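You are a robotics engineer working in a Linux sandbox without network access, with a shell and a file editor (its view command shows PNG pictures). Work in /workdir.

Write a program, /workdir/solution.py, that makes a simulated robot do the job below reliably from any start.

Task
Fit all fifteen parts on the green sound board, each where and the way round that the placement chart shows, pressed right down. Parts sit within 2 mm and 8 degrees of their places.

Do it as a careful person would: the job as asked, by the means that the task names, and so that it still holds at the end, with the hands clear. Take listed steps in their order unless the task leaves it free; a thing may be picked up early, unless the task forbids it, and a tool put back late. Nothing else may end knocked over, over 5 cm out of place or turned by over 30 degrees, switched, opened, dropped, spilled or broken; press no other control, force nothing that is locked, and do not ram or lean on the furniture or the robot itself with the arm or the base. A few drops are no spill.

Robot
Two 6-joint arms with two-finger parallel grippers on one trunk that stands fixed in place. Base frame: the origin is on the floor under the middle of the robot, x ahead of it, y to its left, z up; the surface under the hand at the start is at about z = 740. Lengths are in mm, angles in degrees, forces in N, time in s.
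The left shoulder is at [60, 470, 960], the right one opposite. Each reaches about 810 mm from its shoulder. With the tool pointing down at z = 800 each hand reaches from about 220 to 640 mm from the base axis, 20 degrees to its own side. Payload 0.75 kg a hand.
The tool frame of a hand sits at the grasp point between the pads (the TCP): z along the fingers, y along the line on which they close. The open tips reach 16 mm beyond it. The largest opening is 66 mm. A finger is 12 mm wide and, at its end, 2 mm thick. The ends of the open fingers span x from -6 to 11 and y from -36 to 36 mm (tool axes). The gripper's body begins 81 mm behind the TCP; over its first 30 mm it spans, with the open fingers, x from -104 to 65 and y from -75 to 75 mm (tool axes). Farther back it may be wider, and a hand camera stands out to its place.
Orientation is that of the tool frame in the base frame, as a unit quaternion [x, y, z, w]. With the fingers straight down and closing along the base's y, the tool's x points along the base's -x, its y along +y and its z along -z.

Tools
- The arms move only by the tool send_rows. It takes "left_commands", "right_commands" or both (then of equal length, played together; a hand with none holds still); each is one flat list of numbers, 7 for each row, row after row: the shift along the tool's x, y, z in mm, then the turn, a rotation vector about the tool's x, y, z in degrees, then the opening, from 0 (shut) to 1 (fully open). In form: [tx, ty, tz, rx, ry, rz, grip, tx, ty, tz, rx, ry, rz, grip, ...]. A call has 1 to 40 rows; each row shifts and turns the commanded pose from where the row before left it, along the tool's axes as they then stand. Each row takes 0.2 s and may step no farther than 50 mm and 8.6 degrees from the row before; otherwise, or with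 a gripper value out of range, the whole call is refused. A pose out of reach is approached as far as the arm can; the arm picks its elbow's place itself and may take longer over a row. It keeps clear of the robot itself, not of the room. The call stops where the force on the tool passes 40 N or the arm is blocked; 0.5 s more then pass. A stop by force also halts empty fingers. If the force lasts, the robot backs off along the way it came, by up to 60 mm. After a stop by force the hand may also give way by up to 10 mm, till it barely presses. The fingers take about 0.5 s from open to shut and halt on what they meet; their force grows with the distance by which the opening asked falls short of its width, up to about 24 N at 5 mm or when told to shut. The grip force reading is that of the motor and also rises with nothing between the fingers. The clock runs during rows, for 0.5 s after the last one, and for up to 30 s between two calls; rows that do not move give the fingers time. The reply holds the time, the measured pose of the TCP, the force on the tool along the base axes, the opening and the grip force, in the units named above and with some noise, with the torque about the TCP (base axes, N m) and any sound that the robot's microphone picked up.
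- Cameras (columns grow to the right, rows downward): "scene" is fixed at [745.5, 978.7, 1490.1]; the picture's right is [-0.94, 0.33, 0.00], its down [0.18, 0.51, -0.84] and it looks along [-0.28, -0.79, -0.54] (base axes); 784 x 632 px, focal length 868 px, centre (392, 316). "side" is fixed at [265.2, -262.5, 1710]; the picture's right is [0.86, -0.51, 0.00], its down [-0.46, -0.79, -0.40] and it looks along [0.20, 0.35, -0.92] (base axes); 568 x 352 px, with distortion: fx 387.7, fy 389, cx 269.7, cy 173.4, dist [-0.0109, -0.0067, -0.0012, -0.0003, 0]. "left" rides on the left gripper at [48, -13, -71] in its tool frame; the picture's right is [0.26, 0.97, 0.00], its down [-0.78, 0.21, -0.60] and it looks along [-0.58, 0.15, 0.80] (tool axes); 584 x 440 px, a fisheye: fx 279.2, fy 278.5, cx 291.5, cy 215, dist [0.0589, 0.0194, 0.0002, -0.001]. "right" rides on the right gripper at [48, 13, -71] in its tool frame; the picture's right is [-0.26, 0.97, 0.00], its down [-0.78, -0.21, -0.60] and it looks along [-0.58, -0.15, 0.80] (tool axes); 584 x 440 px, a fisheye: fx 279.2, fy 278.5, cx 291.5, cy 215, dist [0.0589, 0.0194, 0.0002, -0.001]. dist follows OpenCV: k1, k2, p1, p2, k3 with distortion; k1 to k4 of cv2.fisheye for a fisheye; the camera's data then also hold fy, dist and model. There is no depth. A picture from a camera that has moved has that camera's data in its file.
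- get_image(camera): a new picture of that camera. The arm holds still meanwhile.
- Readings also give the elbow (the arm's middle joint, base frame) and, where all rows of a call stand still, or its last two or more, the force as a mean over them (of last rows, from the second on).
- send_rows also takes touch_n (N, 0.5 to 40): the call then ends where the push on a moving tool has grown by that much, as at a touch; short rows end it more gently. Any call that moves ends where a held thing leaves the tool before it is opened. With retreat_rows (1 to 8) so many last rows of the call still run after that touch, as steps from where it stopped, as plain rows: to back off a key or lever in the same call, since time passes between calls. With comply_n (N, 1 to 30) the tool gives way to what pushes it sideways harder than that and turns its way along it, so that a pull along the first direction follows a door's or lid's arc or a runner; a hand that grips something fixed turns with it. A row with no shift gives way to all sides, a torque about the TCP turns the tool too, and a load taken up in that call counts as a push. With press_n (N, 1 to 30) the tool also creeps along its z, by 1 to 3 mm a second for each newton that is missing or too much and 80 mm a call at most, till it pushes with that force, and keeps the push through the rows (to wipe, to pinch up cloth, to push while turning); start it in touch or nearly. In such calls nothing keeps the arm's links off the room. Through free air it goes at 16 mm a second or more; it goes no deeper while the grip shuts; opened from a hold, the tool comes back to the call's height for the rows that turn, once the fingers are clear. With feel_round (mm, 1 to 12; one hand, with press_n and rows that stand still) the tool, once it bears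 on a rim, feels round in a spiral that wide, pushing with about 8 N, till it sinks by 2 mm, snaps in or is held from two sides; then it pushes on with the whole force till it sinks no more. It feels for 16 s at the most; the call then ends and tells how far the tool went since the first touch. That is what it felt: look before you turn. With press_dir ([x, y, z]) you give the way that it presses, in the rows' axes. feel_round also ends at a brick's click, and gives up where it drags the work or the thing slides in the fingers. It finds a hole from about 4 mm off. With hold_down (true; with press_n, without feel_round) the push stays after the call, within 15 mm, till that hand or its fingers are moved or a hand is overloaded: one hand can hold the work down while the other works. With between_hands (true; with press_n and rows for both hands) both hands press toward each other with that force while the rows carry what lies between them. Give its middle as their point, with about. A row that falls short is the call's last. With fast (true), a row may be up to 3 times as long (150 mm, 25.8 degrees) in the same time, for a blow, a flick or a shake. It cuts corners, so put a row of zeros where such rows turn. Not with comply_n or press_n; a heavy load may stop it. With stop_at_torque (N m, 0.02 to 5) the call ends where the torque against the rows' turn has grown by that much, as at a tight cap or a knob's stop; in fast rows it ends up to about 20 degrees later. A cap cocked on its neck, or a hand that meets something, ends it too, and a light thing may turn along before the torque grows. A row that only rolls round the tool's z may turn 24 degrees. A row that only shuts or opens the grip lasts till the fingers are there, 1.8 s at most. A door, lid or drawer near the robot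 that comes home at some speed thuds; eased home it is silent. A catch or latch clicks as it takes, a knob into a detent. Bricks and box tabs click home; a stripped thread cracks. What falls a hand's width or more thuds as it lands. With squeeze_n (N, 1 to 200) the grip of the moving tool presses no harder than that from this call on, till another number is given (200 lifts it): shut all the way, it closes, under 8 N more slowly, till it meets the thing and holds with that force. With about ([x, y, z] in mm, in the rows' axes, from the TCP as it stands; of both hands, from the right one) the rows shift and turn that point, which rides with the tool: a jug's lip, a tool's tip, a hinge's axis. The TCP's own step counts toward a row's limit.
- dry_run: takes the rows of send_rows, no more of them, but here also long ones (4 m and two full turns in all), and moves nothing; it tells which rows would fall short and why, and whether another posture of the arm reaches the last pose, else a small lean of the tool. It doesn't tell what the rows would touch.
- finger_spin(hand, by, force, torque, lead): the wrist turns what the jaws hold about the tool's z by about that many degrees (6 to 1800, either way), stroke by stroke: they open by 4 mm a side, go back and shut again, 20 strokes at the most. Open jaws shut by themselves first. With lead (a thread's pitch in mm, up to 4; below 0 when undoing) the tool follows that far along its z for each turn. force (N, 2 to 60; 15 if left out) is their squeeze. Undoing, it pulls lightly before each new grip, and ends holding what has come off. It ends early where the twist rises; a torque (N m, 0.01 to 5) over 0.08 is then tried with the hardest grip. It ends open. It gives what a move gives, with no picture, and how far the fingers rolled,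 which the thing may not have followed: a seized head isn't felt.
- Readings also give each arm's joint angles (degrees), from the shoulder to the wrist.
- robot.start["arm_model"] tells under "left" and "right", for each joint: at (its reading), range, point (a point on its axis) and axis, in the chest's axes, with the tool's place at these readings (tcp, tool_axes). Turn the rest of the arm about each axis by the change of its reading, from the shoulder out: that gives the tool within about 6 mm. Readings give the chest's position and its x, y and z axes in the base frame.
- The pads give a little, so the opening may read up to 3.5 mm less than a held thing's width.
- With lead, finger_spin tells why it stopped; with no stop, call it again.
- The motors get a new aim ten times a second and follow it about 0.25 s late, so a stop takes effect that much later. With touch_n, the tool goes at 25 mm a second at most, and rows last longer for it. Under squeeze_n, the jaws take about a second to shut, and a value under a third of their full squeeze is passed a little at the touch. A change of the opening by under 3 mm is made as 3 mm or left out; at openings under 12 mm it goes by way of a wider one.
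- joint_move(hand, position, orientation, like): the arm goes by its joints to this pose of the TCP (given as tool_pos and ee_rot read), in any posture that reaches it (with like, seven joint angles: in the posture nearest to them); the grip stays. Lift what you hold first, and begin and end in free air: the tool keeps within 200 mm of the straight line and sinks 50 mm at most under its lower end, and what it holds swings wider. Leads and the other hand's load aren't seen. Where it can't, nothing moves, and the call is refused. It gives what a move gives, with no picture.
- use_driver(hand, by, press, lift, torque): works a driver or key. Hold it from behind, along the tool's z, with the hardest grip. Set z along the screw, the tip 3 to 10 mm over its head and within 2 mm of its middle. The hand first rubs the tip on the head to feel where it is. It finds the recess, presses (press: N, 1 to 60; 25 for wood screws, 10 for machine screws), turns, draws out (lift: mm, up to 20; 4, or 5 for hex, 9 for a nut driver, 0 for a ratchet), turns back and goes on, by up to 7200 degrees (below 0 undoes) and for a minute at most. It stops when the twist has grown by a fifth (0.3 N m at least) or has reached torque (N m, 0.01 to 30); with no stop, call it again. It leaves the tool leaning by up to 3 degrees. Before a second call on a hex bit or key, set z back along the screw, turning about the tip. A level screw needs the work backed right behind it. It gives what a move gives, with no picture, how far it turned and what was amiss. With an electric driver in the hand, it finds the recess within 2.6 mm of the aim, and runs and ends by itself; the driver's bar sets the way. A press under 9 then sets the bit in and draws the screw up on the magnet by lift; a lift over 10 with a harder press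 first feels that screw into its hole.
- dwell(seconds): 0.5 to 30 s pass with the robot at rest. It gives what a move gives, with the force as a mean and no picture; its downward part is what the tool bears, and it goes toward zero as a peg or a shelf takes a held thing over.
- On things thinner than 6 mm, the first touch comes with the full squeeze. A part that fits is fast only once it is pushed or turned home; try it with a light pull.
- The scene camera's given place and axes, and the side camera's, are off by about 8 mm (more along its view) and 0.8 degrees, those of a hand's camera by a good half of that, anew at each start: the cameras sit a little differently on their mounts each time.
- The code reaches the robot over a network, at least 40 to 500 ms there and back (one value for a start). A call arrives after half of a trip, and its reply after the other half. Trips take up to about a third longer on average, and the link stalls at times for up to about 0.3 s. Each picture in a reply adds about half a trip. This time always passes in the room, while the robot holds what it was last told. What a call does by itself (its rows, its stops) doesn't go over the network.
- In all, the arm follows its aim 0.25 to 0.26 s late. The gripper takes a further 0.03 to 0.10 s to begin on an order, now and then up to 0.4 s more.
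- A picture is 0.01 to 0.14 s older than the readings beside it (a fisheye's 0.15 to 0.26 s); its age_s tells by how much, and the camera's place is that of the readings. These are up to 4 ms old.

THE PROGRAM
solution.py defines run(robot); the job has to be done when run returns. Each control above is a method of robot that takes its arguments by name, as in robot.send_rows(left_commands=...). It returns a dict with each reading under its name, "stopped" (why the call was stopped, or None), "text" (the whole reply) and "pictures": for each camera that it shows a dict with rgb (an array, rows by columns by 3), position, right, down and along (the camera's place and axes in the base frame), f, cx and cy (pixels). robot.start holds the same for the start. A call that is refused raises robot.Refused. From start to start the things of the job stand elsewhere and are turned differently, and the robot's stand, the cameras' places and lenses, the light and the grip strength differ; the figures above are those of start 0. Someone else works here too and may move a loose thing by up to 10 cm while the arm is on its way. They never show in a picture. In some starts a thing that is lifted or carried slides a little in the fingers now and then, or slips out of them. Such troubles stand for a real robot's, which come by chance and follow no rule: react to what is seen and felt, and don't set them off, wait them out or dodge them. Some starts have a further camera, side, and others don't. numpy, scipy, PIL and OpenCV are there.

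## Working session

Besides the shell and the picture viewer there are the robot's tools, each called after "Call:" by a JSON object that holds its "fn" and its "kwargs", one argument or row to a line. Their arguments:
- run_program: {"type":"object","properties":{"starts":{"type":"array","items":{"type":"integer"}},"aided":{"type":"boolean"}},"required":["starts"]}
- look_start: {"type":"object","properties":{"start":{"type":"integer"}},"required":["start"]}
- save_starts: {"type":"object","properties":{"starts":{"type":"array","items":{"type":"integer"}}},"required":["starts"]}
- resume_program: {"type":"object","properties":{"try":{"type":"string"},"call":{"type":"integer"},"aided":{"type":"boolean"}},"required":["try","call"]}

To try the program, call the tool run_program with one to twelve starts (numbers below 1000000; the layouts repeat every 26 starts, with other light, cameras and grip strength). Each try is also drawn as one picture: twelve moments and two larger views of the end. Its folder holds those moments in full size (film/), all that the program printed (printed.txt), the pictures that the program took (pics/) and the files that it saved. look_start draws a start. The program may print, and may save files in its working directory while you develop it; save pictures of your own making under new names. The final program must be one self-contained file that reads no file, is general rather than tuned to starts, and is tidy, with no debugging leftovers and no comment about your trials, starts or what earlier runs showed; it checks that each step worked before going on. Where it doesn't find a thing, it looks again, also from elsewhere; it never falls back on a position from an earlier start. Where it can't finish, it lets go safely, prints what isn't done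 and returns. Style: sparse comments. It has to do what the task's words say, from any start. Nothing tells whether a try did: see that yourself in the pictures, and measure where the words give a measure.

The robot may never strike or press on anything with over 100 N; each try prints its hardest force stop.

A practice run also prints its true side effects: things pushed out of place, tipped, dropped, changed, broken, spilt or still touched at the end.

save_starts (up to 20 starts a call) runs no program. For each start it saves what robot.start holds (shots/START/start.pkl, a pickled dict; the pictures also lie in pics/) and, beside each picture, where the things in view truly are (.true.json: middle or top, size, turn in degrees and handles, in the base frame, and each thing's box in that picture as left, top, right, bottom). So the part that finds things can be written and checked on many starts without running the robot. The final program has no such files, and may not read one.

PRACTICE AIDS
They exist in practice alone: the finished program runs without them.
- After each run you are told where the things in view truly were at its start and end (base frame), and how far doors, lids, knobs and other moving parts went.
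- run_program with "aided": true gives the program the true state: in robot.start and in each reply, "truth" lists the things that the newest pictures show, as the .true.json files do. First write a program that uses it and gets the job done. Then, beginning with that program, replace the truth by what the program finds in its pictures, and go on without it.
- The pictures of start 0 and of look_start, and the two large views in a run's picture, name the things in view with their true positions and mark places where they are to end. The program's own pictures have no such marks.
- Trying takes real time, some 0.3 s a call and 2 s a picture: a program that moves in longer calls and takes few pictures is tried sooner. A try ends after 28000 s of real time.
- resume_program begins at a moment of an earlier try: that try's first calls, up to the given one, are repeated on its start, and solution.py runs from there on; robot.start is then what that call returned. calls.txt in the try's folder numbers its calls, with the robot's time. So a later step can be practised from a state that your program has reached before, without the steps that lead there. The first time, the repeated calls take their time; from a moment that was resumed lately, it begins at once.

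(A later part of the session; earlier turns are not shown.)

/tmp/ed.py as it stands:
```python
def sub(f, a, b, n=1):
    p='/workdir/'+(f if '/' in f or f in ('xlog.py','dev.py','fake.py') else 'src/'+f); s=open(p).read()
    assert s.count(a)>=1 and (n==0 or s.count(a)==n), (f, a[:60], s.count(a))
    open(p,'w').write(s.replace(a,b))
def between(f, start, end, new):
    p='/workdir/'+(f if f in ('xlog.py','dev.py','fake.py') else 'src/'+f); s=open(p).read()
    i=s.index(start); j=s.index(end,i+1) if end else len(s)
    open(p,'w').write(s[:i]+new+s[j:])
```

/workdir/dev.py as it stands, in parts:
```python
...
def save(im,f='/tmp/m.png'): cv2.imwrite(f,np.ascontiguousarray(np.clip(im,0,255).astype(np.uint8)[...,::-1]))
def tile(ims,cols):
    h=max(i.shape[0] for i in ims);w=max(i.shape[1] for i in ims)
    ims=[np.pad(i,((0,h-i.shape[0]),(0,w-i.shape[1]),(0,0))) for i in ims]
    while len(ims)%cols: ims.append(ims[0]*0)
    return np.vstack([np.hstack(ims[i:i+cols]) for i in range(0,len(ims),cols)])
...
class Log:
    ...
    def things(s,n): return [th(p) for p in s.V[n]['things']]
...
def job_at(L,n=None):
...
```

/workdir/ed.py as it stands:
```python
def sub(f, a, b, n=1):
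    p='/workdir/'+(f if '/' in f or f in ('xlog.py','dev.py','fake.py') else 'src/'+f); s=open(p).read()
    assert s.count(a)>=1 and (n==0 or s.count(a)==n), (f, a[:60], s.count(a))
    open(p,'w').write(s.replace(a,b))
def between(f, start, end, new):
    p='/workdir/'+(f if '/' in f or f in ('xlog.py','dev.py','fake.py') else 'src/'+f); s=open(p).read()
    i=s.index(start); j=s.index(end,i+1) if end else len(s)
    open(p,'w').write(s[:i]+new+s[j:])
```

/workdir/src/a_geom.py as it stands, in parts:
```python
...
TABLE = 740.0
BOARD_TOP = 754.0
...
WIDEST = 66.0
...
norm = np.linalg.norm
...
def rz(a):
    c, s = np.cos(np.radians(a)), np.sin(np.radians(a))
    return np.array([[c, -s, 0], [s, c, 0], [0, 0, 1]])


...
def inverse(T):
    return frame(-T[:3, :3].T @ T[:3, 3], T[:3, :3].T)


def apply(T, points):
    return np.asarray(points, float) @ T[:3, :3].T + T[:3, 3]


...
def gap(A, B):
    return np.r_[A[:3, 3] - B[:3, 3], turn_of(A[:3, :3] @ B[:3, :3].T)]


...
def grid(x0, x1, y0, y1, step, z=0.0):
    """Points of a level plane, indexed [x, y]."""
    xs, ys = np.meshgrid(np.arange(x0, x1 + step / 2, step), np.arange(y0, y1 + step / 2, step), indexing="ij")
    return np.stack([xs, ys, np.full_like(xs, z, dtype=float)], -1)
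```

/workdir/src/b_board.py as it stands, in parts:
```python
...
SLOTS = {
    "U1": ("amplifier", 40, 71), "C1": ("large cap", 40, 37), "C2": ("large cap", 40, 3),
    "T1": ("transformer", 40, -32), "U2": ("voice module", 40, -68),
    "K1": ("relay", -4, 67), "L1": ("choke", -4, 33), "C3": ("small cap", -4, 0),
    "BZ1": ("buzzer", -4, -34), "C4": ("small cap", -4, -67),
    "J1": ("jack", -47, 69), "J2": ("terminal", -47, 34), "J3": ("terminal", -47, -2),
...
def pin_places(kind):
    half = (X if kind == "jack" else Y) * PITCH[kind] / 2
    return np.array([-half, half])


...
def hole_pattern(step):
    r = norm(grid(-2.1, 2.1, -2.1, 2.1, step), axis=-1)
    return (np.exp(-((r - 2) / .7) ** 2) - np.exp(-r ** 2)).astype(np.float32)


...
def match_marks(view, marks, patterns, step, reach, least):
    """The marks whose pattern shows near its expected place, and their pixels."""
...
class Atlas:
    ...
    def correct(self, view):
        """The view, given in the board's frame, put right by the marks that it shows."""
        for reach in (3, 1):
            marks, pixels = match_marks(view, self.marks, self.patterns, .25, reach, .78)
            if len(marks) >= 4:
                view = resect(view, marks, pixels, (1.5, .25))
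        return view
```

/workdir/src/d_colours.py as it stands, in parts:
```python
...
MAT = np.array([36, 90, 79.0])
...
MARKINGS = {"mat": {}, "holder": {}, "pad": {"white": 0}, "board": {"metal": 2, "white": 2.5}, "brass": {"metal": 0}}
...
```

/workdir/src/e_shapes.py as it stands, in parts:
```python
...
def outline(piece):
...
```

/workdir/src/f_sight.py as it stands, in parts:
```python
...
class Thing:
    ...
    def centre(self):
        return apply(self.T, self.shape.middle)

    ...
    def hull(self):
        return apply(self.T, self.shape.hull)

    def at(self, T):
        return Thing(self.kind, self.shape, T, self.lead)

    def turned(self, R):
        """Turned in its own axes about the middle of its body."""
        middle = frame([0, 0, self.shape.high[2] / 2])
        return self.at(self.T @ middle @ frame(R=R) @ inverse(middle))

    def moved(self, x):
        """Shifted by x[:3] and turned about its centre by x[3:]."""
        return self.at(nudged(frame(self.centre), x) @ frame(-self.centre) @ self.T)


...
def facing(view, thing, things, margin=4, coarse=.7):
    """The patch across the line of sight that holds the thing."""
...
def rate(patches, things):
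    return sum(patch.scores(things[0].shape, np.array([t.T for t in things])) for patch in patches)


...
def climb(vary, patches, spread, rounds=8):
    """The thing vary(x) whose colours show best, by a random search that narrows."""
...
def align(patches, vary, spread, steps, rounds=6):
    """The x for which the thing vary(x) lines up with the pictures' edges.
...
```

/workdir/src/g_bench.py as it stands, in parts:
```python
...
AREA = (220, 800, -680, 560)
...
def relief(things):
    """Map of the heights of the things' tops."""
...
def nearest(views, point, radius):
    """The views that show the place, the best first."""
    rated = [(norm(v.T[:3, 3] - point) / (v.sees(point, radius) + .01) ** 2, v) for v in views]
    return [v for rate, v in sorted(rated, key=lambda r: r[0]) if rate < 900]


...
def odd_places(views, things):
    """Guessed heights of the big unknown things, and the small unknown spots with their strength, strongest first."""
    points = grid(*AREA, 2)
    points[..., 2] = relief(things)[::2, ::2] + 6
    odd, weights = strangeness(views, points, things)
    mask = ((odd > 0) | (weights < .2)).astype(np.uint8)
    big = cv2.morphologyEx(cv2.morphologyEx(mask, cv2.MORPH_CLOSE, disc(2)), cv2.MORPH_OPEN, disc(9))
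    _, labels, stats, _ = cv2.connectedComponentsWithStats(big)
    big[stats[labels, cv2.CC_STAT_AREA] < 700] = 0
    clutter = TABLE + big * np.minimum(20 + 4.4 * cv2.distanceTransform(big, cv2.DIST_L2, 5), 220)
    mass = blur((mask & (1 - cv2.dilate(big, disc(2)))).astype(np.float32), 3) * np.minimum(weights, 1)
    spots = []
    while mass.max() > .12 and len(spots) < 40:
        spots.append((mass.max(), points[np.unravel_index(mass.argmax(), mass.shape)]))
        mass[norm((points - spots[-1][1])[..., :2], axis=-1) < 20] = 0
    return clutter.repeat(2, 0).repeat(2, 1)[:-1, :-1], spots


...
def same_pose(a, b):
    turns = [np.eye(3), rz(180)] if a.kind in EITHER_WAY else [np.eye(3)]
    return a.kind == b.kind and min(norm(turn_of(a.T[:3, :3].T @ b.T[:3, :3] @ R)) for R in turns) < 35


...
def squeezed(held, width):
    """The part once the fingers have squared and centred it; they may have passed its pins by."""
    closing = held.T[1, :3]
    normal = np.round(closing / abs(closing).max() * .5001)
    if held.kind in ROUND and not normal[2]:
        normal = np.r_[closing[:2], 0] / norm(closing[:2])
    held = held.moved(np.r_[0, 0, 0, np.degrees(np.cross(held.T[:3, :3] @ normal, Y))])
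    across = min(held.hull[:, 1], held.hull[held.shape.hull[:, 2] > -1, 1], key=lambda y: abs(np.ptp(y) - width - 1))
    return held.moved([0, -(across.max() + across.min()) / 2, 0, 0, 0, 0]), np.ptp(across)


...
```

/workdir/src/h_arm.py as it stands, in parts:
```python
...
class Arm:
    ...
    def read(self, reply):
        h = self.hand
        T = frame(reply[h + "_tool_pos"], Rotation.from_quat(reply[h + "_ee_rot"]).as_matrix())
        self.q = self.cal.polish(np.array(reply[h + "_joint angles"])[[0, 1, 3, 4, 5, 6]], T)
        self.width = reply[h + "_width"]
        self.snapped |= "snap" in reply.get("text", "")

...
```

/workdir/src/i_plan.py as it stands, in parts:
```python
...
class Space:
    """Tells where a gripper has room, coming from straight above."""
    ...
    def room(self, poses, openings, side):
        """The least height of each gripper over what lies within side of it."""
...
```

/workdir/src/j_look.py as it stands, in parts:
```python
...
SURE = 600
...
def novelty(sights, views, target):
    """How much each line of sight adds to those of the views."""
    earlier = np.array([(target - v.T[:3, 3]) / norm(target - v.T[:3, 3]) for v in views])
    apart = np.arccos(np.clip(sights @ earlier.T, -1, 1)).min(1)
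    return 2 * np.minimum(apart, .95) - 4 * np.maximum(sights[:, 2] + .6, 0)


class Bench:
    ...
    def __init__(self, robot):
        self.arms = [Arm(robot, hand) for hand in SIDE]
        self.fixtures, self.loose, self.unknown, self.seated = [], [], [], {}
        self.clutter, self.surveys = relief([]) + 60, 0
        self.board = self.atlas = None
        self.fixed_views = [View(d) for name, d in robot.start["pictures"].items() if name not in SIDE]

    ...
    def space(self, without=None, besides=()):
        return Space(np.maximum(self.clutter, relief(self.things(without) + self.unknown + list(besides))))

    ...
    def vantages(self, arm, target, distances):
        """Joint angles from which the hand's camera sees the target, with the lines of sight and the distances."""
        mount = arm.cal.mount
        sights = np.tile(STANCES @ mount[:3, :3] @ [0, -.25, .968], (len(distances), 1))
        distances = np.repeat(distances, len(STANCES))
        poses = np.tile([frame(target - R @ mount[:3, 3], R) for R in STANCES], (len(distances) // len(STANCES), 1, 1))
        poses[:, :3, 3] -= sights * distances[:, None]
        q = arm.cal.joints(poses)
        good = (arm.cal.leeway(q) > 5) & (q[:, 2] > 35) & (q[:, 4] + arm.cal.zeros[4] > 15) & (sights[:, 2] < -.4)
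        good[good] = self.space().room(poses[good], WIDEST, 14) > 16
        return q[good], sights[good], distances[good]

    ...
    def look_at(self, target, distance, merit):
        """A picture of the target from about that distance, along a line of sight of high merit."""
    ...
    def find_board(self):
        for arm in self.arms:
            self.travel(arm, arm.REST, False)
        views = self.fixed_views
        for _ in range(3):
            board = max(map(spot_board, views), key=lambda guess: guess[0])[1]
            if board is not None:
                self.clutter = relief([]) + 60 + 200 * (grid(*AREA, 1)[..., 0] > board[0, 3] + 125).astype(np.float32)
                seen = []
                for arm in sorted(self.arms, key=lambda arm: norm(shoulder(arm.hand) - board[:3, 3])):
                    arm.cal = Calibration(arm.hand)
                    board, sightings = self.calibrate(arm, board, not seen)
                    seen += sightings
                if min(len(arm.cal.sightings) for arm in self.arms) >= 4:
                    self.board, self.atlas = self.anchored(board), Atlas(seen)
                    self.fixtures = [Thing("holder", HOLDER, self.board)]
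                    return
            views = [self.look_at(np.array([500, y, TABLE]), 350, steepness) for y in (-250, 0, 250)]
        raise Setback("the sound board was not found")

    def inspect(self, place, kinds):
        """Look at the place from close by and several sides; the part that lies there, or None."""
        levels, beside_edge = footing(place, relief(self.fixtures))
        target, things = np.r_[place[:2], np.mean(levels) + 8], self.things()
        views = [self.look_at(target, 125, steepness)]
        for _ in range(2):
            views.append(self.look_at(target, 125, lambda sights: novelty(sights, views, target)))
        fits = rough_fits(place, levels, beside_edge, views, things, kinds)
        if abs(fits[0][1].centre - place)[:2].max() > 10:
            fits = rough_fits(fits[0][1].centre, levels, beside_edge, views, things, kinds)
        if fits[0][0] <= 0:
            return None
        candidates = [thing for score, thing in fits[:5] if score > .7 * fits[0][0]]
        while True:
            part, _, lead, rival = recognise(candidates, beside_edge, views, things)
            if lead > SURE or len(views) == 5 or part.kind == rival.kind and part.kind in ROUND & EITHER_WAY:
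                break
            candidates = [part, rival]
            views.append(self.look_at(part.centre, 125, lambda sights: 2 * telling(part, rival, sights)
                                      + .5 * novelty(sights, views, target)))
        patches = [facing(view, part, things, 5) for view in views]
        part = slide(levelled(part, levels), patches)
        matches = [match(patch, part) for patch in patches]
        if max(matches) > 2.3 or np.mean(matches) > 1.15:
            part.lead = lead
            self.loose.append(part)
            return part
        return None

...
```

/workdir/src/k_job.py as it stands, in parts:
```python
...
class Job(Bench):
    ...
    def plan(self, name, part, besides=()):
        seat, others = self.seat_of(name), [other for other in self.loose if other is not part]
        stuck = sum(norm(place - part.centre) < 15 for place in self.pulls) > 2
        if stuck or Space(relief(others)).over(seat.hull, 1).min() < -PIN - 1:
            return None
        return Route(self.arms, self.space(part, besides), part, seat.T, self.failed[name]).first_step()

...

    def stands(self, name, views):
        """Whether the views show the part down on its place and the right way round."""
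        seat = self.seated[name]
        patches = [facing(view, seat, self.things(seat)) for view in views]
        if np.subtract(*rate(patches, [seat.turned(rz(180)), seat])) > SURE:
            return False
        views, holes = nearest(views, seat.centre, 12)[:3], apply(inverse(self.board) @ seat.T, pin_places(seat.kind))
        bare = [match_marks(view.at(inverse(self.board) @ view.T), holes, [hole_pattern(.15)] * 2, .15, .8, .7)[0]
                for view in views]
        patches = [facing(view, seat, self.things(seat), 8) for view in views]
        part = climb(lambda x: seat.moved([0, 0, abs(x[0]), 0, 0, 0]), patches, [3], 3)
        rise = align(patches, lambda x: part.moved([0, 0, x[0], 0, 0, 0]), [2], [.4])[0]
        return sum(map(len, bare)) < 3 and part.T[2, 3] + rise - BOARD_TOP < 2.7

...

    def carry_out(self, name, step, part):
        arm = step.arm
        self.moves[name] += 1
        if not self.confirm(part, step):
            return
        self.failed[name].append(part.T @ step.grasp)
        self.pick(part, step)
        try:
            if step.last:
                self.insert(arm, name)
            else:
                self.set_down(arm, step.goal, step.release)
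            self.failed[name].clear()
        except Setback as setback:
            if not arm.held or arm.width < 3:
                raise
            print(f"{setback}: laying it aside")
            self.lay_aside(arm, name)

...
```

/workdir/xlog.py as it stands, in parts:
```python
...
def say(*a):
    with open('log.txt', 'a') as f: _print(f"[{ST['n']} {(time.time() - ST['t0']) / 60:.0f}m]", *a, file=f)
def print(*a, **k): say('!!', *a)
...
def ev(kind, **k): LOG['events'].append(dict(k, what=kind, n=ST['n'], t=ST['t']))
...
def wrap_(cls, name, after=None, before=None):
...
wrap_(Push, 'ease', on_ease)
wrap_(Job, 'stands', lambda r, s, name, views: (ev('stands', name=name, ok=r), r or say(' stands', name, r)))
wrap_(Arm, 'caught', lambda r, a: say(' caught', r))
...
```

```bash
cd /workdir && mkdir -p old/c12 && cp -r src old/c12/ && python - <<'E'
exec(open('/workdir/ed.py').read())
sub('j_look.py','''        if max(matches) > 2.3 or np.mean(matches) > 1.15:
''','''        if max(max(matches), 2 * np.mean(matches)) > (2.3 if lead > SURE or levels[-1] > TABLE else 3.1):
''')
sub('g_bench.py','''    clutter = TABLE + big * np.minimum(20 + 4.4 * cv2.distanceTransform(big, cv2.DIST_L2, 5), 220)
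''','''    # What stands at the back, such as the chart, may lean away and rise behind its foot.
    behind = np.maximum.accumulate(big * (points[..., 0] > 640)).cumsum(0).astype(np.float32)
    behind = cv2.dilate(behind, np.ones((1, 13)))
    big |= behind > 0
    clutter = TABLE + big * np.minimum(20 + np.maximum(4.4 * cv2.distanceTransform(big, cv2.DIST_L2, 5), 2.6 * behind), 220)
''')
sub('g_bench.py','''    across = min(held.hull[:, 1], held.hull[held.shape.hull[:, 2] > -1, 1], key=lambda y: abs(np.ptp(y) - width - 1))
''','''    spans = held.hull, held.hull[held.shape.hull[:, 2] > -1], apply(held.T, outline(held.shape.pieces[0]))
    across = min((span[:, 1] for span in spans[:2 + (held.kind == "amplifier")]), key=lambda y: abs(np.ptp(y) - width - 1))
''')
sub('g_bench.py','they may have passed its pins by.','they may have passed its pins or its chip by.')
between('k_job.py','    def stands(self, name, views):','    def carry_out(','''    def bare(self, seat, views):
        """Whether the views show the seat's holes empty."""
        back = inverse(self.board)
        holes = apply(back @ seat.T, pin_places(seat.kind))
        return sum(len(match_marks(view.at(back @ view.T), holes, [hole_pattern(.15)] * 2, .15, .8, .7)[0])
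                   for view in nearest(views, seat.centre, 12)[:3]) >= 3

    def stands(self, seat, views):
        """Whether the views show the part right down and, where they can tell, the right way round."""
        patches = [facing(view, seat, self.things(seat)) for view in views]
        if seat.kind != "terminal" and np.subtract(*rate(patches, [seat.turned(rz(180)), seat])) > 1.3 * SURE:
            return False
        patches = [facing(view, seat, self.things(seat), 8) for view in nearest(views, seat.centre, 12)[:3]]
        part = climb(lambda x: seat.moved([0, 0, abs(x[0]), 0, 0, 0]), patches, [3], 3)
        rise = align(patches, lambda x: part.moved([0, 0, x[0], 0, 0, 0]), [2], [.4])[0]
        return part.T[2, 3] + rise - BOARD_TOP < 2.7

    def check_board(self):
        """Look the board over and strike off the parts that are gone, turned or proud; whether all was well."""
        views, middle = [], self.board[:3, 3]
        for _ in range(4):
            view = self.look_at(middle, 170, lambda sights: novelty(sights, views, middle) if views
                                else -5 * abs(sights[:, 2] + .7))
            views.append(view.at(self.board @ self.atlas.correct(view.at(inverse(self.board) @ view.T)).T))
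            views[-1].slack = .2
        gone = [name for name, seat in self.seated.items() if self.bare(seat, views)]
        amiss = gone + [name for name, seat in self.seated.items() if name not in gone and not self.stands(seat, views)]
        for name in amiss:
            seat = self.seated.pop(name)
            part = self.inspect(seat.centre, [seat.kind])
            if part and same_pose(part, seat) and norm(gap(part.T, seat.T)[:3] * [1, 1, 3]) < 4:
                self.loose.remove(part)
            elif part or name in gone:
                continue
            self.seated[name] = seat
        return all(name in self.seated for name in amiss)

''')
sub('xlog.py',"wrap_(Job, 'stands', lambda r, s, name, views: (ev('stands', name=name, ok=r), r or say(' stands', name, r)))","wrap_(Job, 'stands', lambda r, s, seat, views: (ev('stands', name=seat.kind, ok=r), r or say(' stands', seat.kind, r)))\nwrap_(Job, 'bare', lambda r, s, seat, views: r and say(' bare', seat.kind))")
E
cat dev.py; cat t_fake2.py; grep -n "def match\|def rate\|def climb\|def align\|def facing" -A3 src/f_sight.py | head -40
```

```text
import pickle,time,sys,glob,json,os
for _f in sorted(glob.glob('/workdir/src/[a-y]_*.py')): exec(compile(open(_f).read(),_f,'exec'))
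np.set_printoptions(precision=2,suppress=True,linewidth=200)
def loadview(f):
    d=json.load(open(f[:-4]+'.json'));d['rgb']=cv2.imread(f)[...,::-1].copy();return View(d)
def save(im,f='/tmp/m.png'): cv2.imwrite(f,np.ascontiguousarray(np.clip(im,0,255).astype(np.uint8)[...,::-1]))
def tile(ims,cols):
    h=max(i.shape[0] for i in ims);w=max(i.shape[1] for i in ims)
    ims=[np.pad(i,((0,h-i.shape[0]),(0,w-i.shape[1]),(0,0))) for i in ims]
    while len(ims)%cols: ims.append(ims[0]*0)
    return np.vstack([np.hstack(ims[i:i+cols]) for i in range(0,len(ims),cols)])
def truths(s):
    th={}
    for f in sorted(glob.glob(f'/workdir/shots/{s}/pics/*.true.json')):
        for t in json.load(open(f))['things']: th[(t['name'],tuple(t['centre']))]=t
    return list(th.values())
def calview(s,h,d):
    x,bias=pickle.load(open('/workdir/calx.pkl','rb'))[s,h];C=Calibration(h);C.set(x);v=View(d)
    q=ik(h,shifted(v.T,-bias)@inverse(nominal_mount(h)))
    if q is None:return None
    return v.at(C.tool(q)@C.mount)
def zoom(v,p,r=24,n=260,up=Z):
    d=np.array(p,float)-v.T[:3,3];d/=norm(d);a=np.cross(d,up);a/=norm(a);b=np.cross(d,a)
    g=np.linspace(-r,r,n);P=np.array(p)+g[None,:,None]*a+g[:,None,None]*b
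    uv=v.project(P).astype(np.float32);return cv2.remap(v.rgb,uv[...,0],uv[...,1],cv2.INTER_CUBIC)
BOARDS={s:(522,-20) for s in range(26)}
for _s in (1,4,6,7,11,17,19,20,24):BOARDS[_s]=(522,-120)
BOARDS.update({5:(572,-70),9:(572,-120),14:(572,-20),22:(522,-220)})
KIND={'amplifier module':'amplifier','audio transformer':'transformer','buzzer':'buzzer','choke coil':'choke','film capacitor':'film cap','large capacitor':'large cap','power jack':'jack','relay':'relay','small capacitor':'small cap','terminal block':'terminal','voice module':'voice module','volume control':'volume'}
def plot(series,w=260,h=260,title=''):
    im=np.full((h,w,3),255,np.uint8);al=np.vstack([np.c_[x,y] for x,y in series]);lo,hi=al.min(0),al.max(0);hi=hi+1e-9
    cols=[(200,0,0),(0,140,0),(0,0,220),(200,120,0),(150,0,150),(0,150,150),(0,0,0)]
    for k,(x,y) in enumerate(series):
        p=((np.c_[x,y]-lo)/(hi-lo)*[w-20,-(h-40)]+[10,h-20]).astype(np.int32)
        cv2.polylines(im,[p],False,cols[k%7],1,cv2.LINE_AA)
        for a in p: cv2.circle(im,tuple(map(int,a)),2,cols[k%7],-1)
    cv2.putText(im,f'{title} x {lo[0]:.2f}..{hi[0]:.2f} y {lo[1]:.2f}..{hi[1]:.2f}',(2,12),0,.35,(0,0,0),1);return im
def loadlog(p):
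    L=pickle.load(open(f'/workdir/runs/{p}/log.pkl','rb'));out=[]
    for tag,d in L['views']:
        v=View.__new__(View);v.__dict__.update(d);out.append((tag,v))
    return L,out
def overlay(view,thing,things=(),n=200,r=None,others=()):
    r=r or thing.shape.radius+2;p=thing.centre
    d=p-view.T[:3,3];d/=norm(d);a=np.cross(d,[.02,0,1]);a/=norm(a);b=np.cross(d,a)
    g=np.linspace(-r,r,n);P=p+g[None,:,None]*a+g[:,None,None]*b
    uv=view.project(P).astype(np.float32);im=cv2.remap(view.rgb,uv[...,0],uv[...,1],cv2.INTER_CUBIC)
    im=(np.clip(im*view.gains*1.1,0,255)/255)**.8*255
    for t,col in [(thing,(255,0,255))]+[(o,(255,255,0)) for o in others]:
        f=t.shape.cast(t.T,view.T[:3,3],P-view.T[:3,3])[1]
        e=(f!=np.roll(f,1,0))|(f!=np.roll(f,1,1));e&=(np.indices(f.shape).sum(0)%4<2);im[e]=col
    return im.astype(np.uint8)
def rest_pose(shape,R,p,z=TABLE):
    c=np.vstack([np.array(list(itertools.product(*zip(q['low'],q['high'])))) for q in shape.pieces])@R.T
    m=R@shape.middle;return frame([p[0]-m[0],p[1]-m[1],z-c[:,2].min()],R)

def prep(s):
    L,V=loadlog(f'020_start{s}')
    for tag,v in V:
        v.slack=.6
        if tag=='fixed': continue
        C=Calibration(v.hand);C.set(L['cal'][v.hand][0]);v.free=np.pad(np.ones(np.subtract(v.rgb.shape[:2],8),np.uint8),4);v.free=clear_pixels(v,C.mount,v.width)
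    off=L['board'][:3,3]-np.r_[BOARDS[s],754]
    L['parts']=[(KIND[t['name']],np.array(t['centre'])+off,t) for t in L['truth'] if t['name'] in KIND]
    return L,V
SHAPES=dict(PARTS,holder=HOLDER,pad=PAD,unknown=LUMP)
def th(p): return p and Thing(p[0],SHAPES[p[0]],*p[1:])
TINT=True
class Log:
    @functools.cache
    def tint(s,h): return np.median([(g:=loadview(s.files[n]).gains)/g[1] for n in [n for n in s.V if s.V[n]['hand']==h][:60:2]],0)
    def __init__(s,run):
        s.dir=f'/workdir/runs/{run}';s.L=pickle.load(open(s.dir+'/log.pkl','rb'));s.V={d['n']:d for d in s.L['views']};s.E=s.L['events']
        s.files=sorted(glob.glob(s.dir+'/pics/*.png'),key=lambda f:int(os.path.basename(f).split('_')[0]))[-len(s.V):];s.files=dict(zip(s.V,s.files))
        s.start=int(run.split('start')[1].split('_')[0]);s.board=list(s.L['states'].values())[0]['board'] if s.L['states'] else None
    def view(s,n):
        d=s.V[n];v=loadview(s.files[n]);v.gains=v.gains[1]*s.tint(d['hand']) if TINT else v.gains;v.T=d['T'];v.free=clear_pixels(v,inverse(d['tools'][d['hand']])@v.T,d['width']);return v
    def things(s,n): return [th(p) for p in s.V[n]['things']]
    def shot(s,n,hand,slack):
        d=s.V[n];back=inverse(d['tools'][hand]);v=s.view(n);v=v.at(back@v.T);v.slack,v.drift=(.02,v.drift) if d['hand']==hand else (.3,1.5*back[:3,:3])
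        return v,[Thing('hand',gripper(d['widths'][hand]+1),np.eye(4))]+[t.at(back@t.T) for t in s.things(n)]
    def truth(s,n,kind):
        off=s.board[:3,3]-np.r_[BOARDS[s.start%26],754]
        return [(np.array(t['centre'])+off,t) for t in s.V[n]['truth'] if KIND.get(t['name'])==kind]
    def holds(s):
        for e in s.E:
            if e['what']=='hold':
                ns=[n for n in s.V if n<=e['n']][-e['shots']:];hand=[h for h,p in s.V[ns[-1]]['held'].items() if p][0];yield e,ns,hand
def job_at(L,n=None):
    ns=sorted(L.L['states']);S=L.L['states'][ns[-1] if n is None else max(k for k in ns if k<=n)]
    j=Job.__new__(Job);j.board=S['board'];j.order=S['order'];j.clutter=S['clutter'].astype(np.float32).repeat(2,0).repeat(2,1)[:-1,:-1]
    for k,l in S['lists'].items(): setattr(j,k,[th(p) for p in l])
    j.seated={k:th(p) for k,p in S['seated'].items()};j.arms=[];j.failed=collections.defaultdict(list);j.pulls=[];j.urgency={};j.moves=collections.Counter()
    for h,d in zip(SIDE,S['arms']):
        a=Arm.__new__(Arm);a.hand=h;a.cal=Calibration(h);d=dict(d);a.cal.set(d.pop('x'));a.__dict__.update(d);a.held=None;j.arms.append(a)
    j.atlas=Atlas.__new__(Atlas);j.atlas.marks,j.atlas.patterns=L.L['marks']
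    return j
import sys;sys.argv=['x'];__name__='x';exec(open('/workdir/fake.py').read())
import os;os.chdir('/tmp');open('log.txt','w')
exec(open('/workdir/xlog.py').read());exec(open('/workdir/x13.py').read());CFG.update(verbose=1)
robot=Fake(2,{});robot.start['pictures'].setdefault('scene',dict(robot.start['pictures']['left']))
def fb(j):
    j.board=robot.B;j.fixtures=robot.fixed[:3];j.loose=[p.at(p.T) for p in robot.parts];j.clutter=layout(2)[3]
    for p in j.loose: p.lead=2000
    j.atlas=Atlas.__new__(Atlas);j.atlas.marks,j.atlas.patterns=pickle.load(open('/workdir/runs/024_start2/log.pkl','rb'))['marks']
    j.surveys=2;j.order=['J1','BZ1']
Job.find_board=fb;Job.rank=lambda s:0;seed=lambda s:8
_sr=robot.send_rows
robot.send_rows=lambda **k:{'time_s':0,'text':'','left_contact_force':0,'right_contact_force':0,**_sr(**k)}
robot.Refused=getattr(robot,'Refused',IOError)
run(robot)
115:def facing(view, thing, things, margin=4, coarse=.7):
116-    """The patch across the line of sight that holds the thing."""
117-    eye, centre = view.T[:3, 3], thing.centre
118-    sight = centre - eye
--
128:def rate(patches, things):
129-    return sum(patch.scores(things[0].shape, np.array([t.T for t in things])) for patch in patches)
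130-
131-
132:def match(patch, thing):
133-    """The evidence for each pixel of the thing: about 4 where it is there, below 0 where it is not."""
134-    return rate([patch], [thing])[0] / (((patch.render(thing) >= 0) & patch.valid).sum() * patch.area + 20)
135-
--
137:def climb(vary, patches, spread, rounds=8):
138-    """The thing vary(x) whose colours show best, by a random search that narrows."""
139-    rng, mean, spread = np.random.default_rng(0), np.zeros(len(spread)), np.array(spread, float)
140-    for _ in range(rounds):
--
147:def align(patches, vary, spread, steps, rounds=6):
148-    """The x for which the thing vary(x) lines up with the pictures' edges.
149-
150-    Each picture may shift by its own slack and by a drift that all share; each patch keeps its shift.
```

```bash
cd /workdir && export OMP_NUM_THREADS=1 && (python t_fake2.py > /tmp/fake.out 2>&1 &) ; cat > t_clut.py <<'E'
exec(open('/workdir/dev.py').read())
import re
from multiprocessing import Pool
def one(r):
    L=Log(r);txt=open(L.dir+'/log.txt').read();n0=int(re.findall(r'\[(\d+) \d+m\] cal',txt)[-1])
    ns=[n for n in L.V if n>n0][:8];views=[L.view(n) for n in ns];j=job_at(L,min(L.L['states']))
    old=j.clutter;c,spots=odd_places(views,j.fixtures)
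    far=[p for p in j.loose if p.centre[0]>600];res=[]
    for p in far:
        name=next(n for n in SLOTS if SLOTS[n][0]==p.kind);cs=[]
        for cl in (old,c):
            j.clutter=cl;s=j.plan(name,p);cs.append(round(s.cost,1) if s else None)
        res.append((p.kind,p.centre[:2].round().tolist(),cs,round(min(norm((pl-p.centre)[:2]) for m,pl in spots))))
    print(r,res,flush=True)
    im=cv2.applyColorMap(np.clip((c[::2,::2]-740),0,255).astype(np.uint8),cv2.COLORMAP_JET)
    def px(p): return (int((p[1]+680)/2),int((p[0]-220)/2))
    for m,pl in spots: cv2.circle(im,px(pl),5,(0,0,255),1)
    for p in j.loose: cv2.circle(im,px(p.centre),2,(0,255,0),-1)
    return cv2.resize(im[::-1,::-1],None,fx=.65,fy=.65,interpolation=cv2.INTER_AREA)
runs=[os.path.basename(d) for d in sorted(glob.glob('/workdir/runs/040_start*'))]
with Pool(6) as P: ims=P.map(one,runs)
save(tile(ims,3)[...,::-1])
E
nproc; time python t_clut.py; cat /tmp/fake.out; tail -5 /tmp/log.txt
```

```text
1
040_start61 [('transformer', [636.0, -428.0], [np.float64(0.4), np.float64(0.4)], 2), ('large cap', [698.0, -391.0], [np.float64(7.2), np.float64(6.9)], 3), ('jack', [732.0, -277.0], [np.float64(0.8), np.float64(0.8)], 2), ('voice module', [642.0, -340.0], [np.float64(0.0), np.float64(0.0)], 8)]
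040_start59 [('relay', [621.0, 176.0], [np.float64(3.1), np.float64(3.1)], 1), ('film cap', [647.0, -67.0], [np.float64(4.9), np.float64(4.9)], 3), ('jack', [651.0, -260.0], [np.float64(4.9), np.float64(4.9)], 5), ('voice module', [625.0, -322.0], [np.float64(0.0), np.float64(0.0)], 7)]
040_start58 [('volume', [621.0, -203.0], [np.float64(3.4), np.float64(3.4)], 3), ('choke', [606.0, -410.0], [np.float64(0.2), np.float64(0.2)], 2), ('terminal', [629.0, -101.0], [np.float64(7.3), np.float64(7.3)], 3)]
040_start56 [('transformer', [606.0, -417.0], [np.float64(0.1), np.float64(0.1)], 3), ('terminal', [639.0, -24.0], [np.float64(10.4), np.float64(10.4)], 2), ('small cap', [625.0, -210.0], [np.float64(4.0), np.float64(4.0)], 2)]
040_start54 [('voice module', [651.0, -205.0], [np.float64(0.0), np.float64(0.0)], 8), ('choke', [636.0, -307.0], [np.float64(2.2), np.float64(2.2)], 4), ('terminal', [617.0, 299.0], [np.float64(6.8), np.float64(6.8)], 2), ('small cap', [642.0, 79.0], [np.float64(3.7), np.float64(3.7)], 2)]
040_start63 [('film cap', [631.0, -215.0], [np.float64(2.7), np.float64(2.5)], 4), ('terminal', [627.0, -88.0], [np.float64(7.2), np.float64(7.2)], 1), ('volume', [627.0, -21.0], [np.float64(9.4), np.float64(8.8)], 1), ('voice module', [634.0, -374.0], [np.float64(0.0), np.float64(0.0)], 160)]
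040_start62 [('amplifier', [616.0, -46.0], [np.float64(9.0), np.float64(9.0)], 6), ('large cap', [619.0, 40.0], [np.float64(7.3), np.float64(7.3)], 6), ('terminal', [651.0, -118.0], [np.float64(8.5), np.float64(8.4)], 1), ('terminal', [639.0, 222.0], [np.float64(8.2), np.float64(8.2)], 4)]
040_start66 [('relay', [603.0, 109.0], [np.float64(5.4), np.float64(5.4)], 6), ('large cap', [681.0, -193.0], [np.float64(10.4), np.float64(10.2)], 3), ('voice module', [648.0, -225.0], [np.float64(0.3), np.float64(0.3)], 26)]
040_start71 [('amplifier', [630.0, -437.0], [np.float64(4.2), np.float64(4.2)], 5), ('transformer', [643.0, -61.0], [np.float64(4.0), np.float64(4.0)], 3), ('small cap', [646.0, -222.0], [np.float64(0.2), np.float64(0.2)], 3), ('terminal', [657.0, -115.0], [np.float64(8.4), np.float64(8.4)], 5)]
040_start70 [('transformer', [650.0, -313.0], [np.float64(2.1), np.float64(2.1)], 5), ('large cap', [618.0, -60.0], [np.float64(8.9), np.float64(8.9)], 0), ('choke', [708.0, -228.0], [np.float64(3.5), np.float64(3.5)], 3)]
040_start64 [('amplifier', [616.0, 7.0], [np.float64(11.4), np.float64(11.4)], 3), ('large cap', [646.0, -325.0], [np.float64(4.1), np.float64(4.1)], 2), ('terminal', [642.0, 182.0], [np.float64(7.5), np.float64(7.5)], 2), ('large cap', [635.0, 89.0], [np.float64(6.6), np.float64(6.6)], 2), ('terminal', [639.0, 279.0], [np.float64(4.5), np.float64(4.5)], 2)]
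040_start72 [('large cap', [660.0, -178.0], [np.float64(3.0), np.float64(3.0)], 3), ('small cap', [652.0, -76.0], [np.float64(5.1), np.float64(5.1)], 5), ('jack', [646.0, -286.0], [np.float64(1.7), np.float64(1.7)], 2), ('buzzer', [641.0, -114.0], [np.float64(0.3), np.float64(0.3)], 3)]
[84 1m] !!    [fake] snap buzzer [ -5.4 -35.3   2.7] 0 1.8
[85 1m]  push SNAP 0.9 4.0 F 1.5 xy [-0.9  1. ] q2 54
[87 1m] !! carry_out ('BZ1', 'right', np.float64(0.2), True) 28s sim 164 calls 76 pics 11
[104 2m] !! survey ({}, 0) 32s sim 192 calls 85 pics 19
[104 2m] survey {} 3 []
real	1m46.638s
user	2m40.906s
sys	0m8.534s
```

View /tmp/m.png

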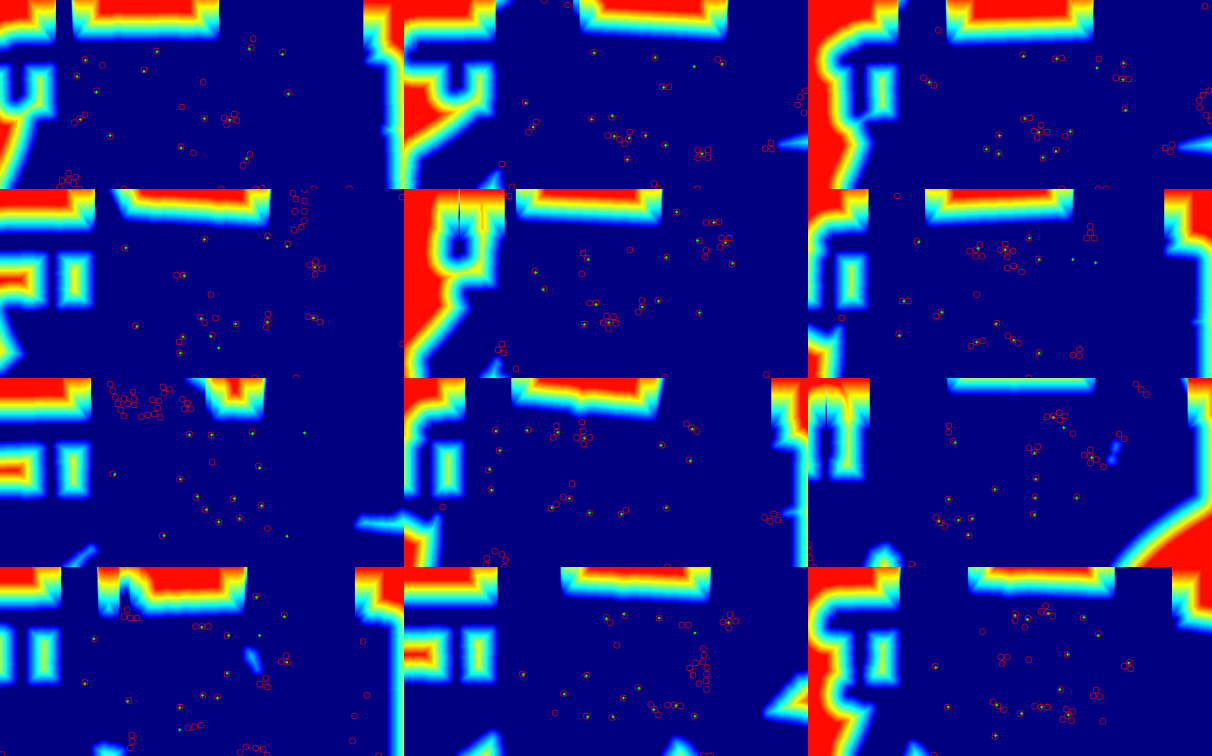

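```bash
cd /workdir && export OMP_NUM_THREADS=1 && python - <<'E'
exec(open('/workdir/dev.py').read())
import re
ims=[]
for r in ('040_start63','040_start70'):
    L=Log(r);txt=open(L.dir+'/log.txt').read();n0=int(re.findall(r'\[(\d+) \d+m\] cal',txt)[-1])
    ns=[n for n in L.V if n>n0][:8]
    ims+=[cv2.resize(L.view(n).rgb,None,fx=.6,fy=.6,interpolation=cv2.INTER_AREA) for n in (ns[2],ns[5],ns[6])]
save(tile(ims,3))
E
sed -n 1,17p src/d_colours.py; sed -n 60,113p src/f_sight.py; tail -3 /tmp/log.txt; cat /tmp/fake.out
```

```text
# ---------------------------------------------------------------- colours

MAT = np.array([36, 90, 79.0])
# Usual red, green and blue beside a mat of the above colour; spread of brightness and of hue.
COLOURS = {
    "mat": ((35, 87, 77), .24, .06), "black": ((30, 31, 29), .42, .06), "holder": ((52, 55, 54), .38, .06),
    "metal": ((112, 124, 118), .4, .07), "white": ((170, 172, 165), .3, .045), "grey": ((56, 82, 73), .48, .17),
    "sky": ((36, 82, 132), .4, .12), "navy": ((21, 37, 74), .3, .12), "green": ((47, 108, 60), .42, .08),
    "yellow": ((145, 123, 30), .42, .12), "copper": ((102, 52, 18), .45, .14), "brown": ((47, 31, 24), .35, .08),
    "red": ((100, 38, 34), .32, .09), "pad": ((200, 165, 168), .3, .06), "board": ((56, 118, 72), .3, .1),
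    "brass": ((130, 105, 45), .45, .18), "hand": ((60, 61, 59), .7, .05), "lilac": ((100, 113, 152), .3, .09),
}
# Other colours that a surface may show, and how unlikely they are.
MARKINGS = {"mat": {}, "holder": {}, "pad": {"white": 0}, "board": {"metal": 2, "white": 2.5}, "brass": {"metal": 0}}
SHEEN = {"grey": "metal", "black": "holder", "navy": "lilac"}
            depth, facet = thing.shape.cast(thing.T, self.eye, self.rays)
            self.behind = np.where(depth < self.depth, facet // 8, self.behind)
            self.depth = np.minimum(depth, self.depth)

    def render(self, thing):
        depth, facet = thing.shape.cast(thing.T, self.eye, self.rays)
        return np.where(depth < self.depth + .01, facet, -1)

    def known(self):
        """How well what is known to be there explains each cell."""
        logs, best = np.log(self.rgb + 12), np.full(self.depth.shape, -99, np.float32)
        for index in np.unique(self.behind):
            name, own = list(COLOURS)[index], self.behind == index
            looks = [(COLOURS[c], rare) for c, rare in {name: 0, **MARKINGS.get(name, {})}.items()]
            if name in MARKINGS and (own & self.valid).sum() > 400:
                looks.append(((np.median(self.rgb[own & self.valid], 0), .2, .055), 0))
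            near = cv2.dilate(own.astype(np.uint8), np.ones((3, 3))) > 0
            best[near] = np.max([best[near]] + [likelihood(logs[near], *look) - rare for look, rare in looks], 0)
        return best

    def evidence(self):
        """For each colour, how much better it explains each cell than what is known to be there."""
        logs = np.log(self.rgb + 12)
        fits = {name: likelihood(logs, *look) for name, look in COLOURS.items()}
        gain = np.array([np.maximum(fits[name], fits[SHEEN.get(name, name)] - .7) for name in COLOURS]) - self.known
        gain -= np.maximum(gain.max(0) - 6, 0)
        gain = np.maximum(gain, -5)
        metal, pad = map(list(COLOURS).index, ("metal", "pad"))
        gain[metal] = np.clip(36 * self.ridges - 12, -6, 16) * (self.behind != pad)
        return (gain * self.valid * self.area).astype(np.float32)

    def scores(self, shape, frames):
        depth, facet = shape.cast(frames, self.eye, self.rays)
        return (np.take_along_axis(self.evidence, facet // 8, 0) * (depth < self.depth + .01)).sum((1, 2))

    def palette(self, facets):
        """Paint for a rendering: each facet's colour as the picture shows it nearby."""
        pixel = self.area ** -.5
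        paints = {}
        for f in np.unique(facets):
            pure = (blur((facets == f).astype(np.float32), pixel) ** 4 * self.valid)[..., None]
            total = blur(np.concatenate([self.rgb * pure, pure], -1), 2.5 * pixel) + 1e-4 * np.dstack(
                [self.rgb, np.ones_like(pure)])
            paints[f] = total[..., :3] / total[..., 3:]

        def paint(facets):
            image = self.rgb.copy()
            for f, colour in paints.items():
                np.copyto(image, colour, where=(facets == f)[..., None])
            return blur(image, pixel)
        return paint

[193 2m] !!    [fake] snap jack [-48.7  70.4   0.6] 0 2.2
[194 2m]  push SNAP 0.0 0.6 1.6 3.0 6.4 F 1.5 xy [-1.3 -1.9] q2 49
[196 2m] !! carry_out ('J1', 'left', np.float64(0.3), True) 6s sim 376 calls 155 pics 41
```

View /tmp/m.png

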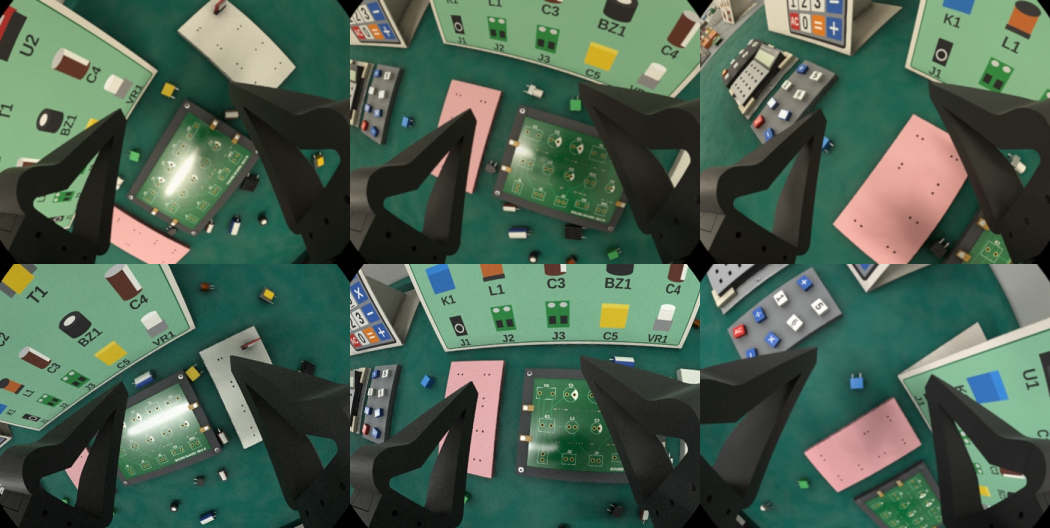

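```bash
cd /workdir && export OMP_NUM_THREADS=1 && python - <<'E'
exec(open('/workdir/ed.py').read())
sub('f_sight.py','''            if name in MARKINGS and (own & self.valid).sum() > 400:
                looks.append(((np.median(self.rgb[own & self.valid], 0), .2, .055), 0))
''','''            shown = self.rgb[own & self.valid & (name != "mat" or self.rgb[..., 1] < 1.5 * MAT[1])]
            if name in MARKINGS and len(shown) > 400:
                looks.append(((np.median(shown, 0), .2, .055), 0))
''')
sub('j_look.py','''        self.clutter, self.surveys = relief([]) + 60, 0
''','''        self.clutter, self.backdrop, self.surveys = relief([]) + 60, TABLE, 0
''')
sub('j_look.py','''        good[good] = self.space().room(poses[good], WIDEST, 14) > 16
''','''        good[good] = Space(np.maximum(self.space().heights, self.backdrop)).room(poses[good], WIDEST, 14) > 16
''')
sub('j_look.py','''                self.clutter = relief([]) + 60 + 200 * (grid(*AREA, 1)[..., 0] > board[0, 3] + 125).astype(np.float32)
''','''                behind = (grid(*AREA, 1)[..., 0] - board[0, 3] - 125).astype(np.float32)
                self.clutter, self.backdrop = relief([]) + 60 + 200 * (behind > 0).astype(np.float32), TABLE + 1.3 * behind
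''')
sub('dev.py',"j=Job.__new__(Job);","j=Job.__new__(Job);j.backdrop=TABLE;")
E
sed -i 's/^    far=.*/    far=[];res=[]/' t_clut.py; sed -i 's/print(r,res,flush=True)/print(r[-2:],[(p.kind,round(min(norm((pl-p.centre)[:2]) for m,pl in spots))) for p in j.loose if min(norm((pl-p.centre)[:2]) for m,pl in spots)>12],flush=True)/' t_clut.py; time python t_clut.py; grep -n "def gains" -A14 src/*.py | head -30; tail -4 /tmp/log.txt; cat /tmp/fake.out
```

```text
54 []
56 [('voice module', 27)]
59 [('buzzer', 44)]
61 []
62 [('voice module', 78), ('transformer', 76)]
58 [('voice module', 28)]
64 []
71 [('voice module', 26)]
63 [('voice module', 149), ('transformer', 65)]
70 [('voice module', 89), ('large cap', 28)]
66 [('voice module', 26)]
72 []
src/a_geom.py:170:    def gains(self):
src/a_geom.py-171-        """What gives the mat its usual colour."""
src/a_geom.py-172-        c = self.rgb[::4, ::4].reshape(-1, 3).astype(np.float32)
src/a_geom.py-173-        r, g, b = c.T
src/a_geom.py-174-        mat = c[(g > 35) & (g > 1.6 * r) & (b > .72 * g) & (b < 1.05 * g)]
src/a_geom.py-175-        return (MAT / np.median(mat, 0) if len(mat) > 200 else np.ones(3)).astype(np.float32)
src/a_geom.py-176-
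src/a_geom.py-177-    @functools.cached_property
src/a_geom.py-178-    def ridges(self):
src/a_geom.py-179-        """How much thin bright things, such as pins, stand out."""
src/a_geom.py-180-        light = np.log(blur((self.rgb * self.gains).mean(2), .7) + 15)
src/a_geom.py-181-        return cv2.dilate(cv2.morphologyEx(light, cv2.MORPH_TOPHAT, disc(4)), disc(1))
src/a_geom.py-182-
src/a_geom.py-183-    def at(self, T):
src/a_geom.py-184-        other = copy.copy(self)
[241 3m]  atlas [ 0.3  0.  -0.1 -0.   0.   0. ]
[241 3m] !! check_board True 5s sim 467 calls 180 pics 61
[243 3m] !! Not fitted: U1 (amplifier), C1 (large cap), C2 (large cap), T1 (transformer), U2 (voice module), K1 (relay), L1 (choke), C3 (small cap), C4 (small cap), J2 (terminal), J3 (terminal), C5 (film cap), VR1 (volume)
[243 3m] end; seated 2
seated 2 steps 5 setbacks 1 3 min
real	0m25.639s
user	0m41.186s
sys	0m7.437s
```

View /tmp/m.png

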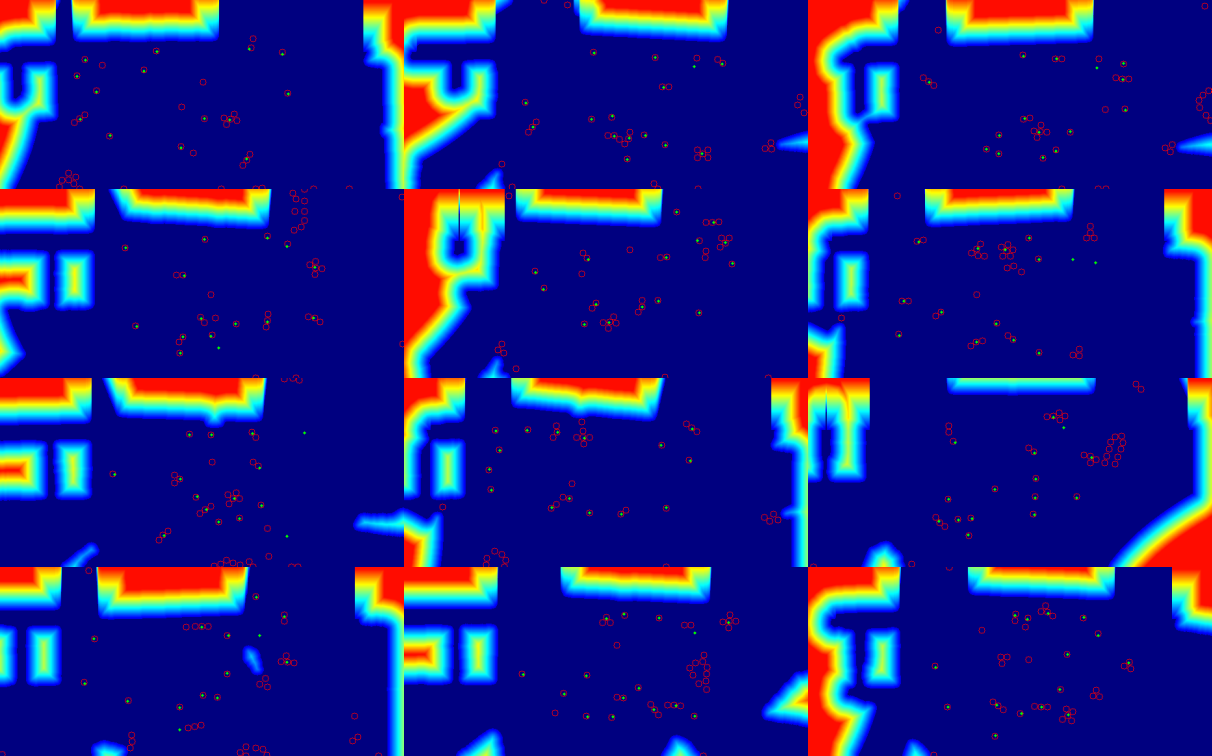

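```bash
cd /workdir && export OMP_NUM_THREADS=1 && (python t_fake2.py > /tmp/fake.out 2>&1 &) ; ls runs | tr '\n' ' '
```

```text
002_start1 004_start0 005_start0 006_start0 007_start0 008_start0 009_start0 010_start0 011_start0 012_start0 012_start18 013_start0 014_start0 015_start0 016_start0 017_start0 018_start0 019_start0 019_start13 019_start2 019_start21 020_start0 020_start13 020_start2 020_start22 020_start4 020_start9 021_start13 021_start2 022_start2 023_start0 024_start2 024_start22 025_start2 025_start22 025_start6 025_start9 026_start1 026_start2 026_start22 026_start6 027_start2 027_start22 027_start6 028_start2 028_start22 029_start2 029_start22 030_start17 030_start2 030_start21 030_start25 030_start3 030_start6 030_start8 031_start0 031_start13 031_start17 031_start3 032_start16 032_start23 032_start25 032_start8 033_start28 033_start32 033_start35 033_start36 033_start38 033_start44 033_start46 034_start28 035_start28 035_start32 035_start35 035_start36 035_start38 035_start44 035_start46 036_start28 036_start32 036_start35 036_start36 036_start38 036_start44 036_start46 037_start32 037_start35 037_start36 037_start38 037_start44 037_start46 038_start26 038_start27 038_start30 038_start33 038_start40 038_start41 038_start47 038_start48 038_start50 039_start54 039_start56 039_start58 039_start59 039_start61 039_start62 039_start63 039_start64 039_start66 039_start70 039_start71 039_start72 040_start54 040_start56 040_start58 040_start59 040_start61 040_start62 040_start63 040_start64 040_start66 040_start70 040_start71 040_start72 
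```

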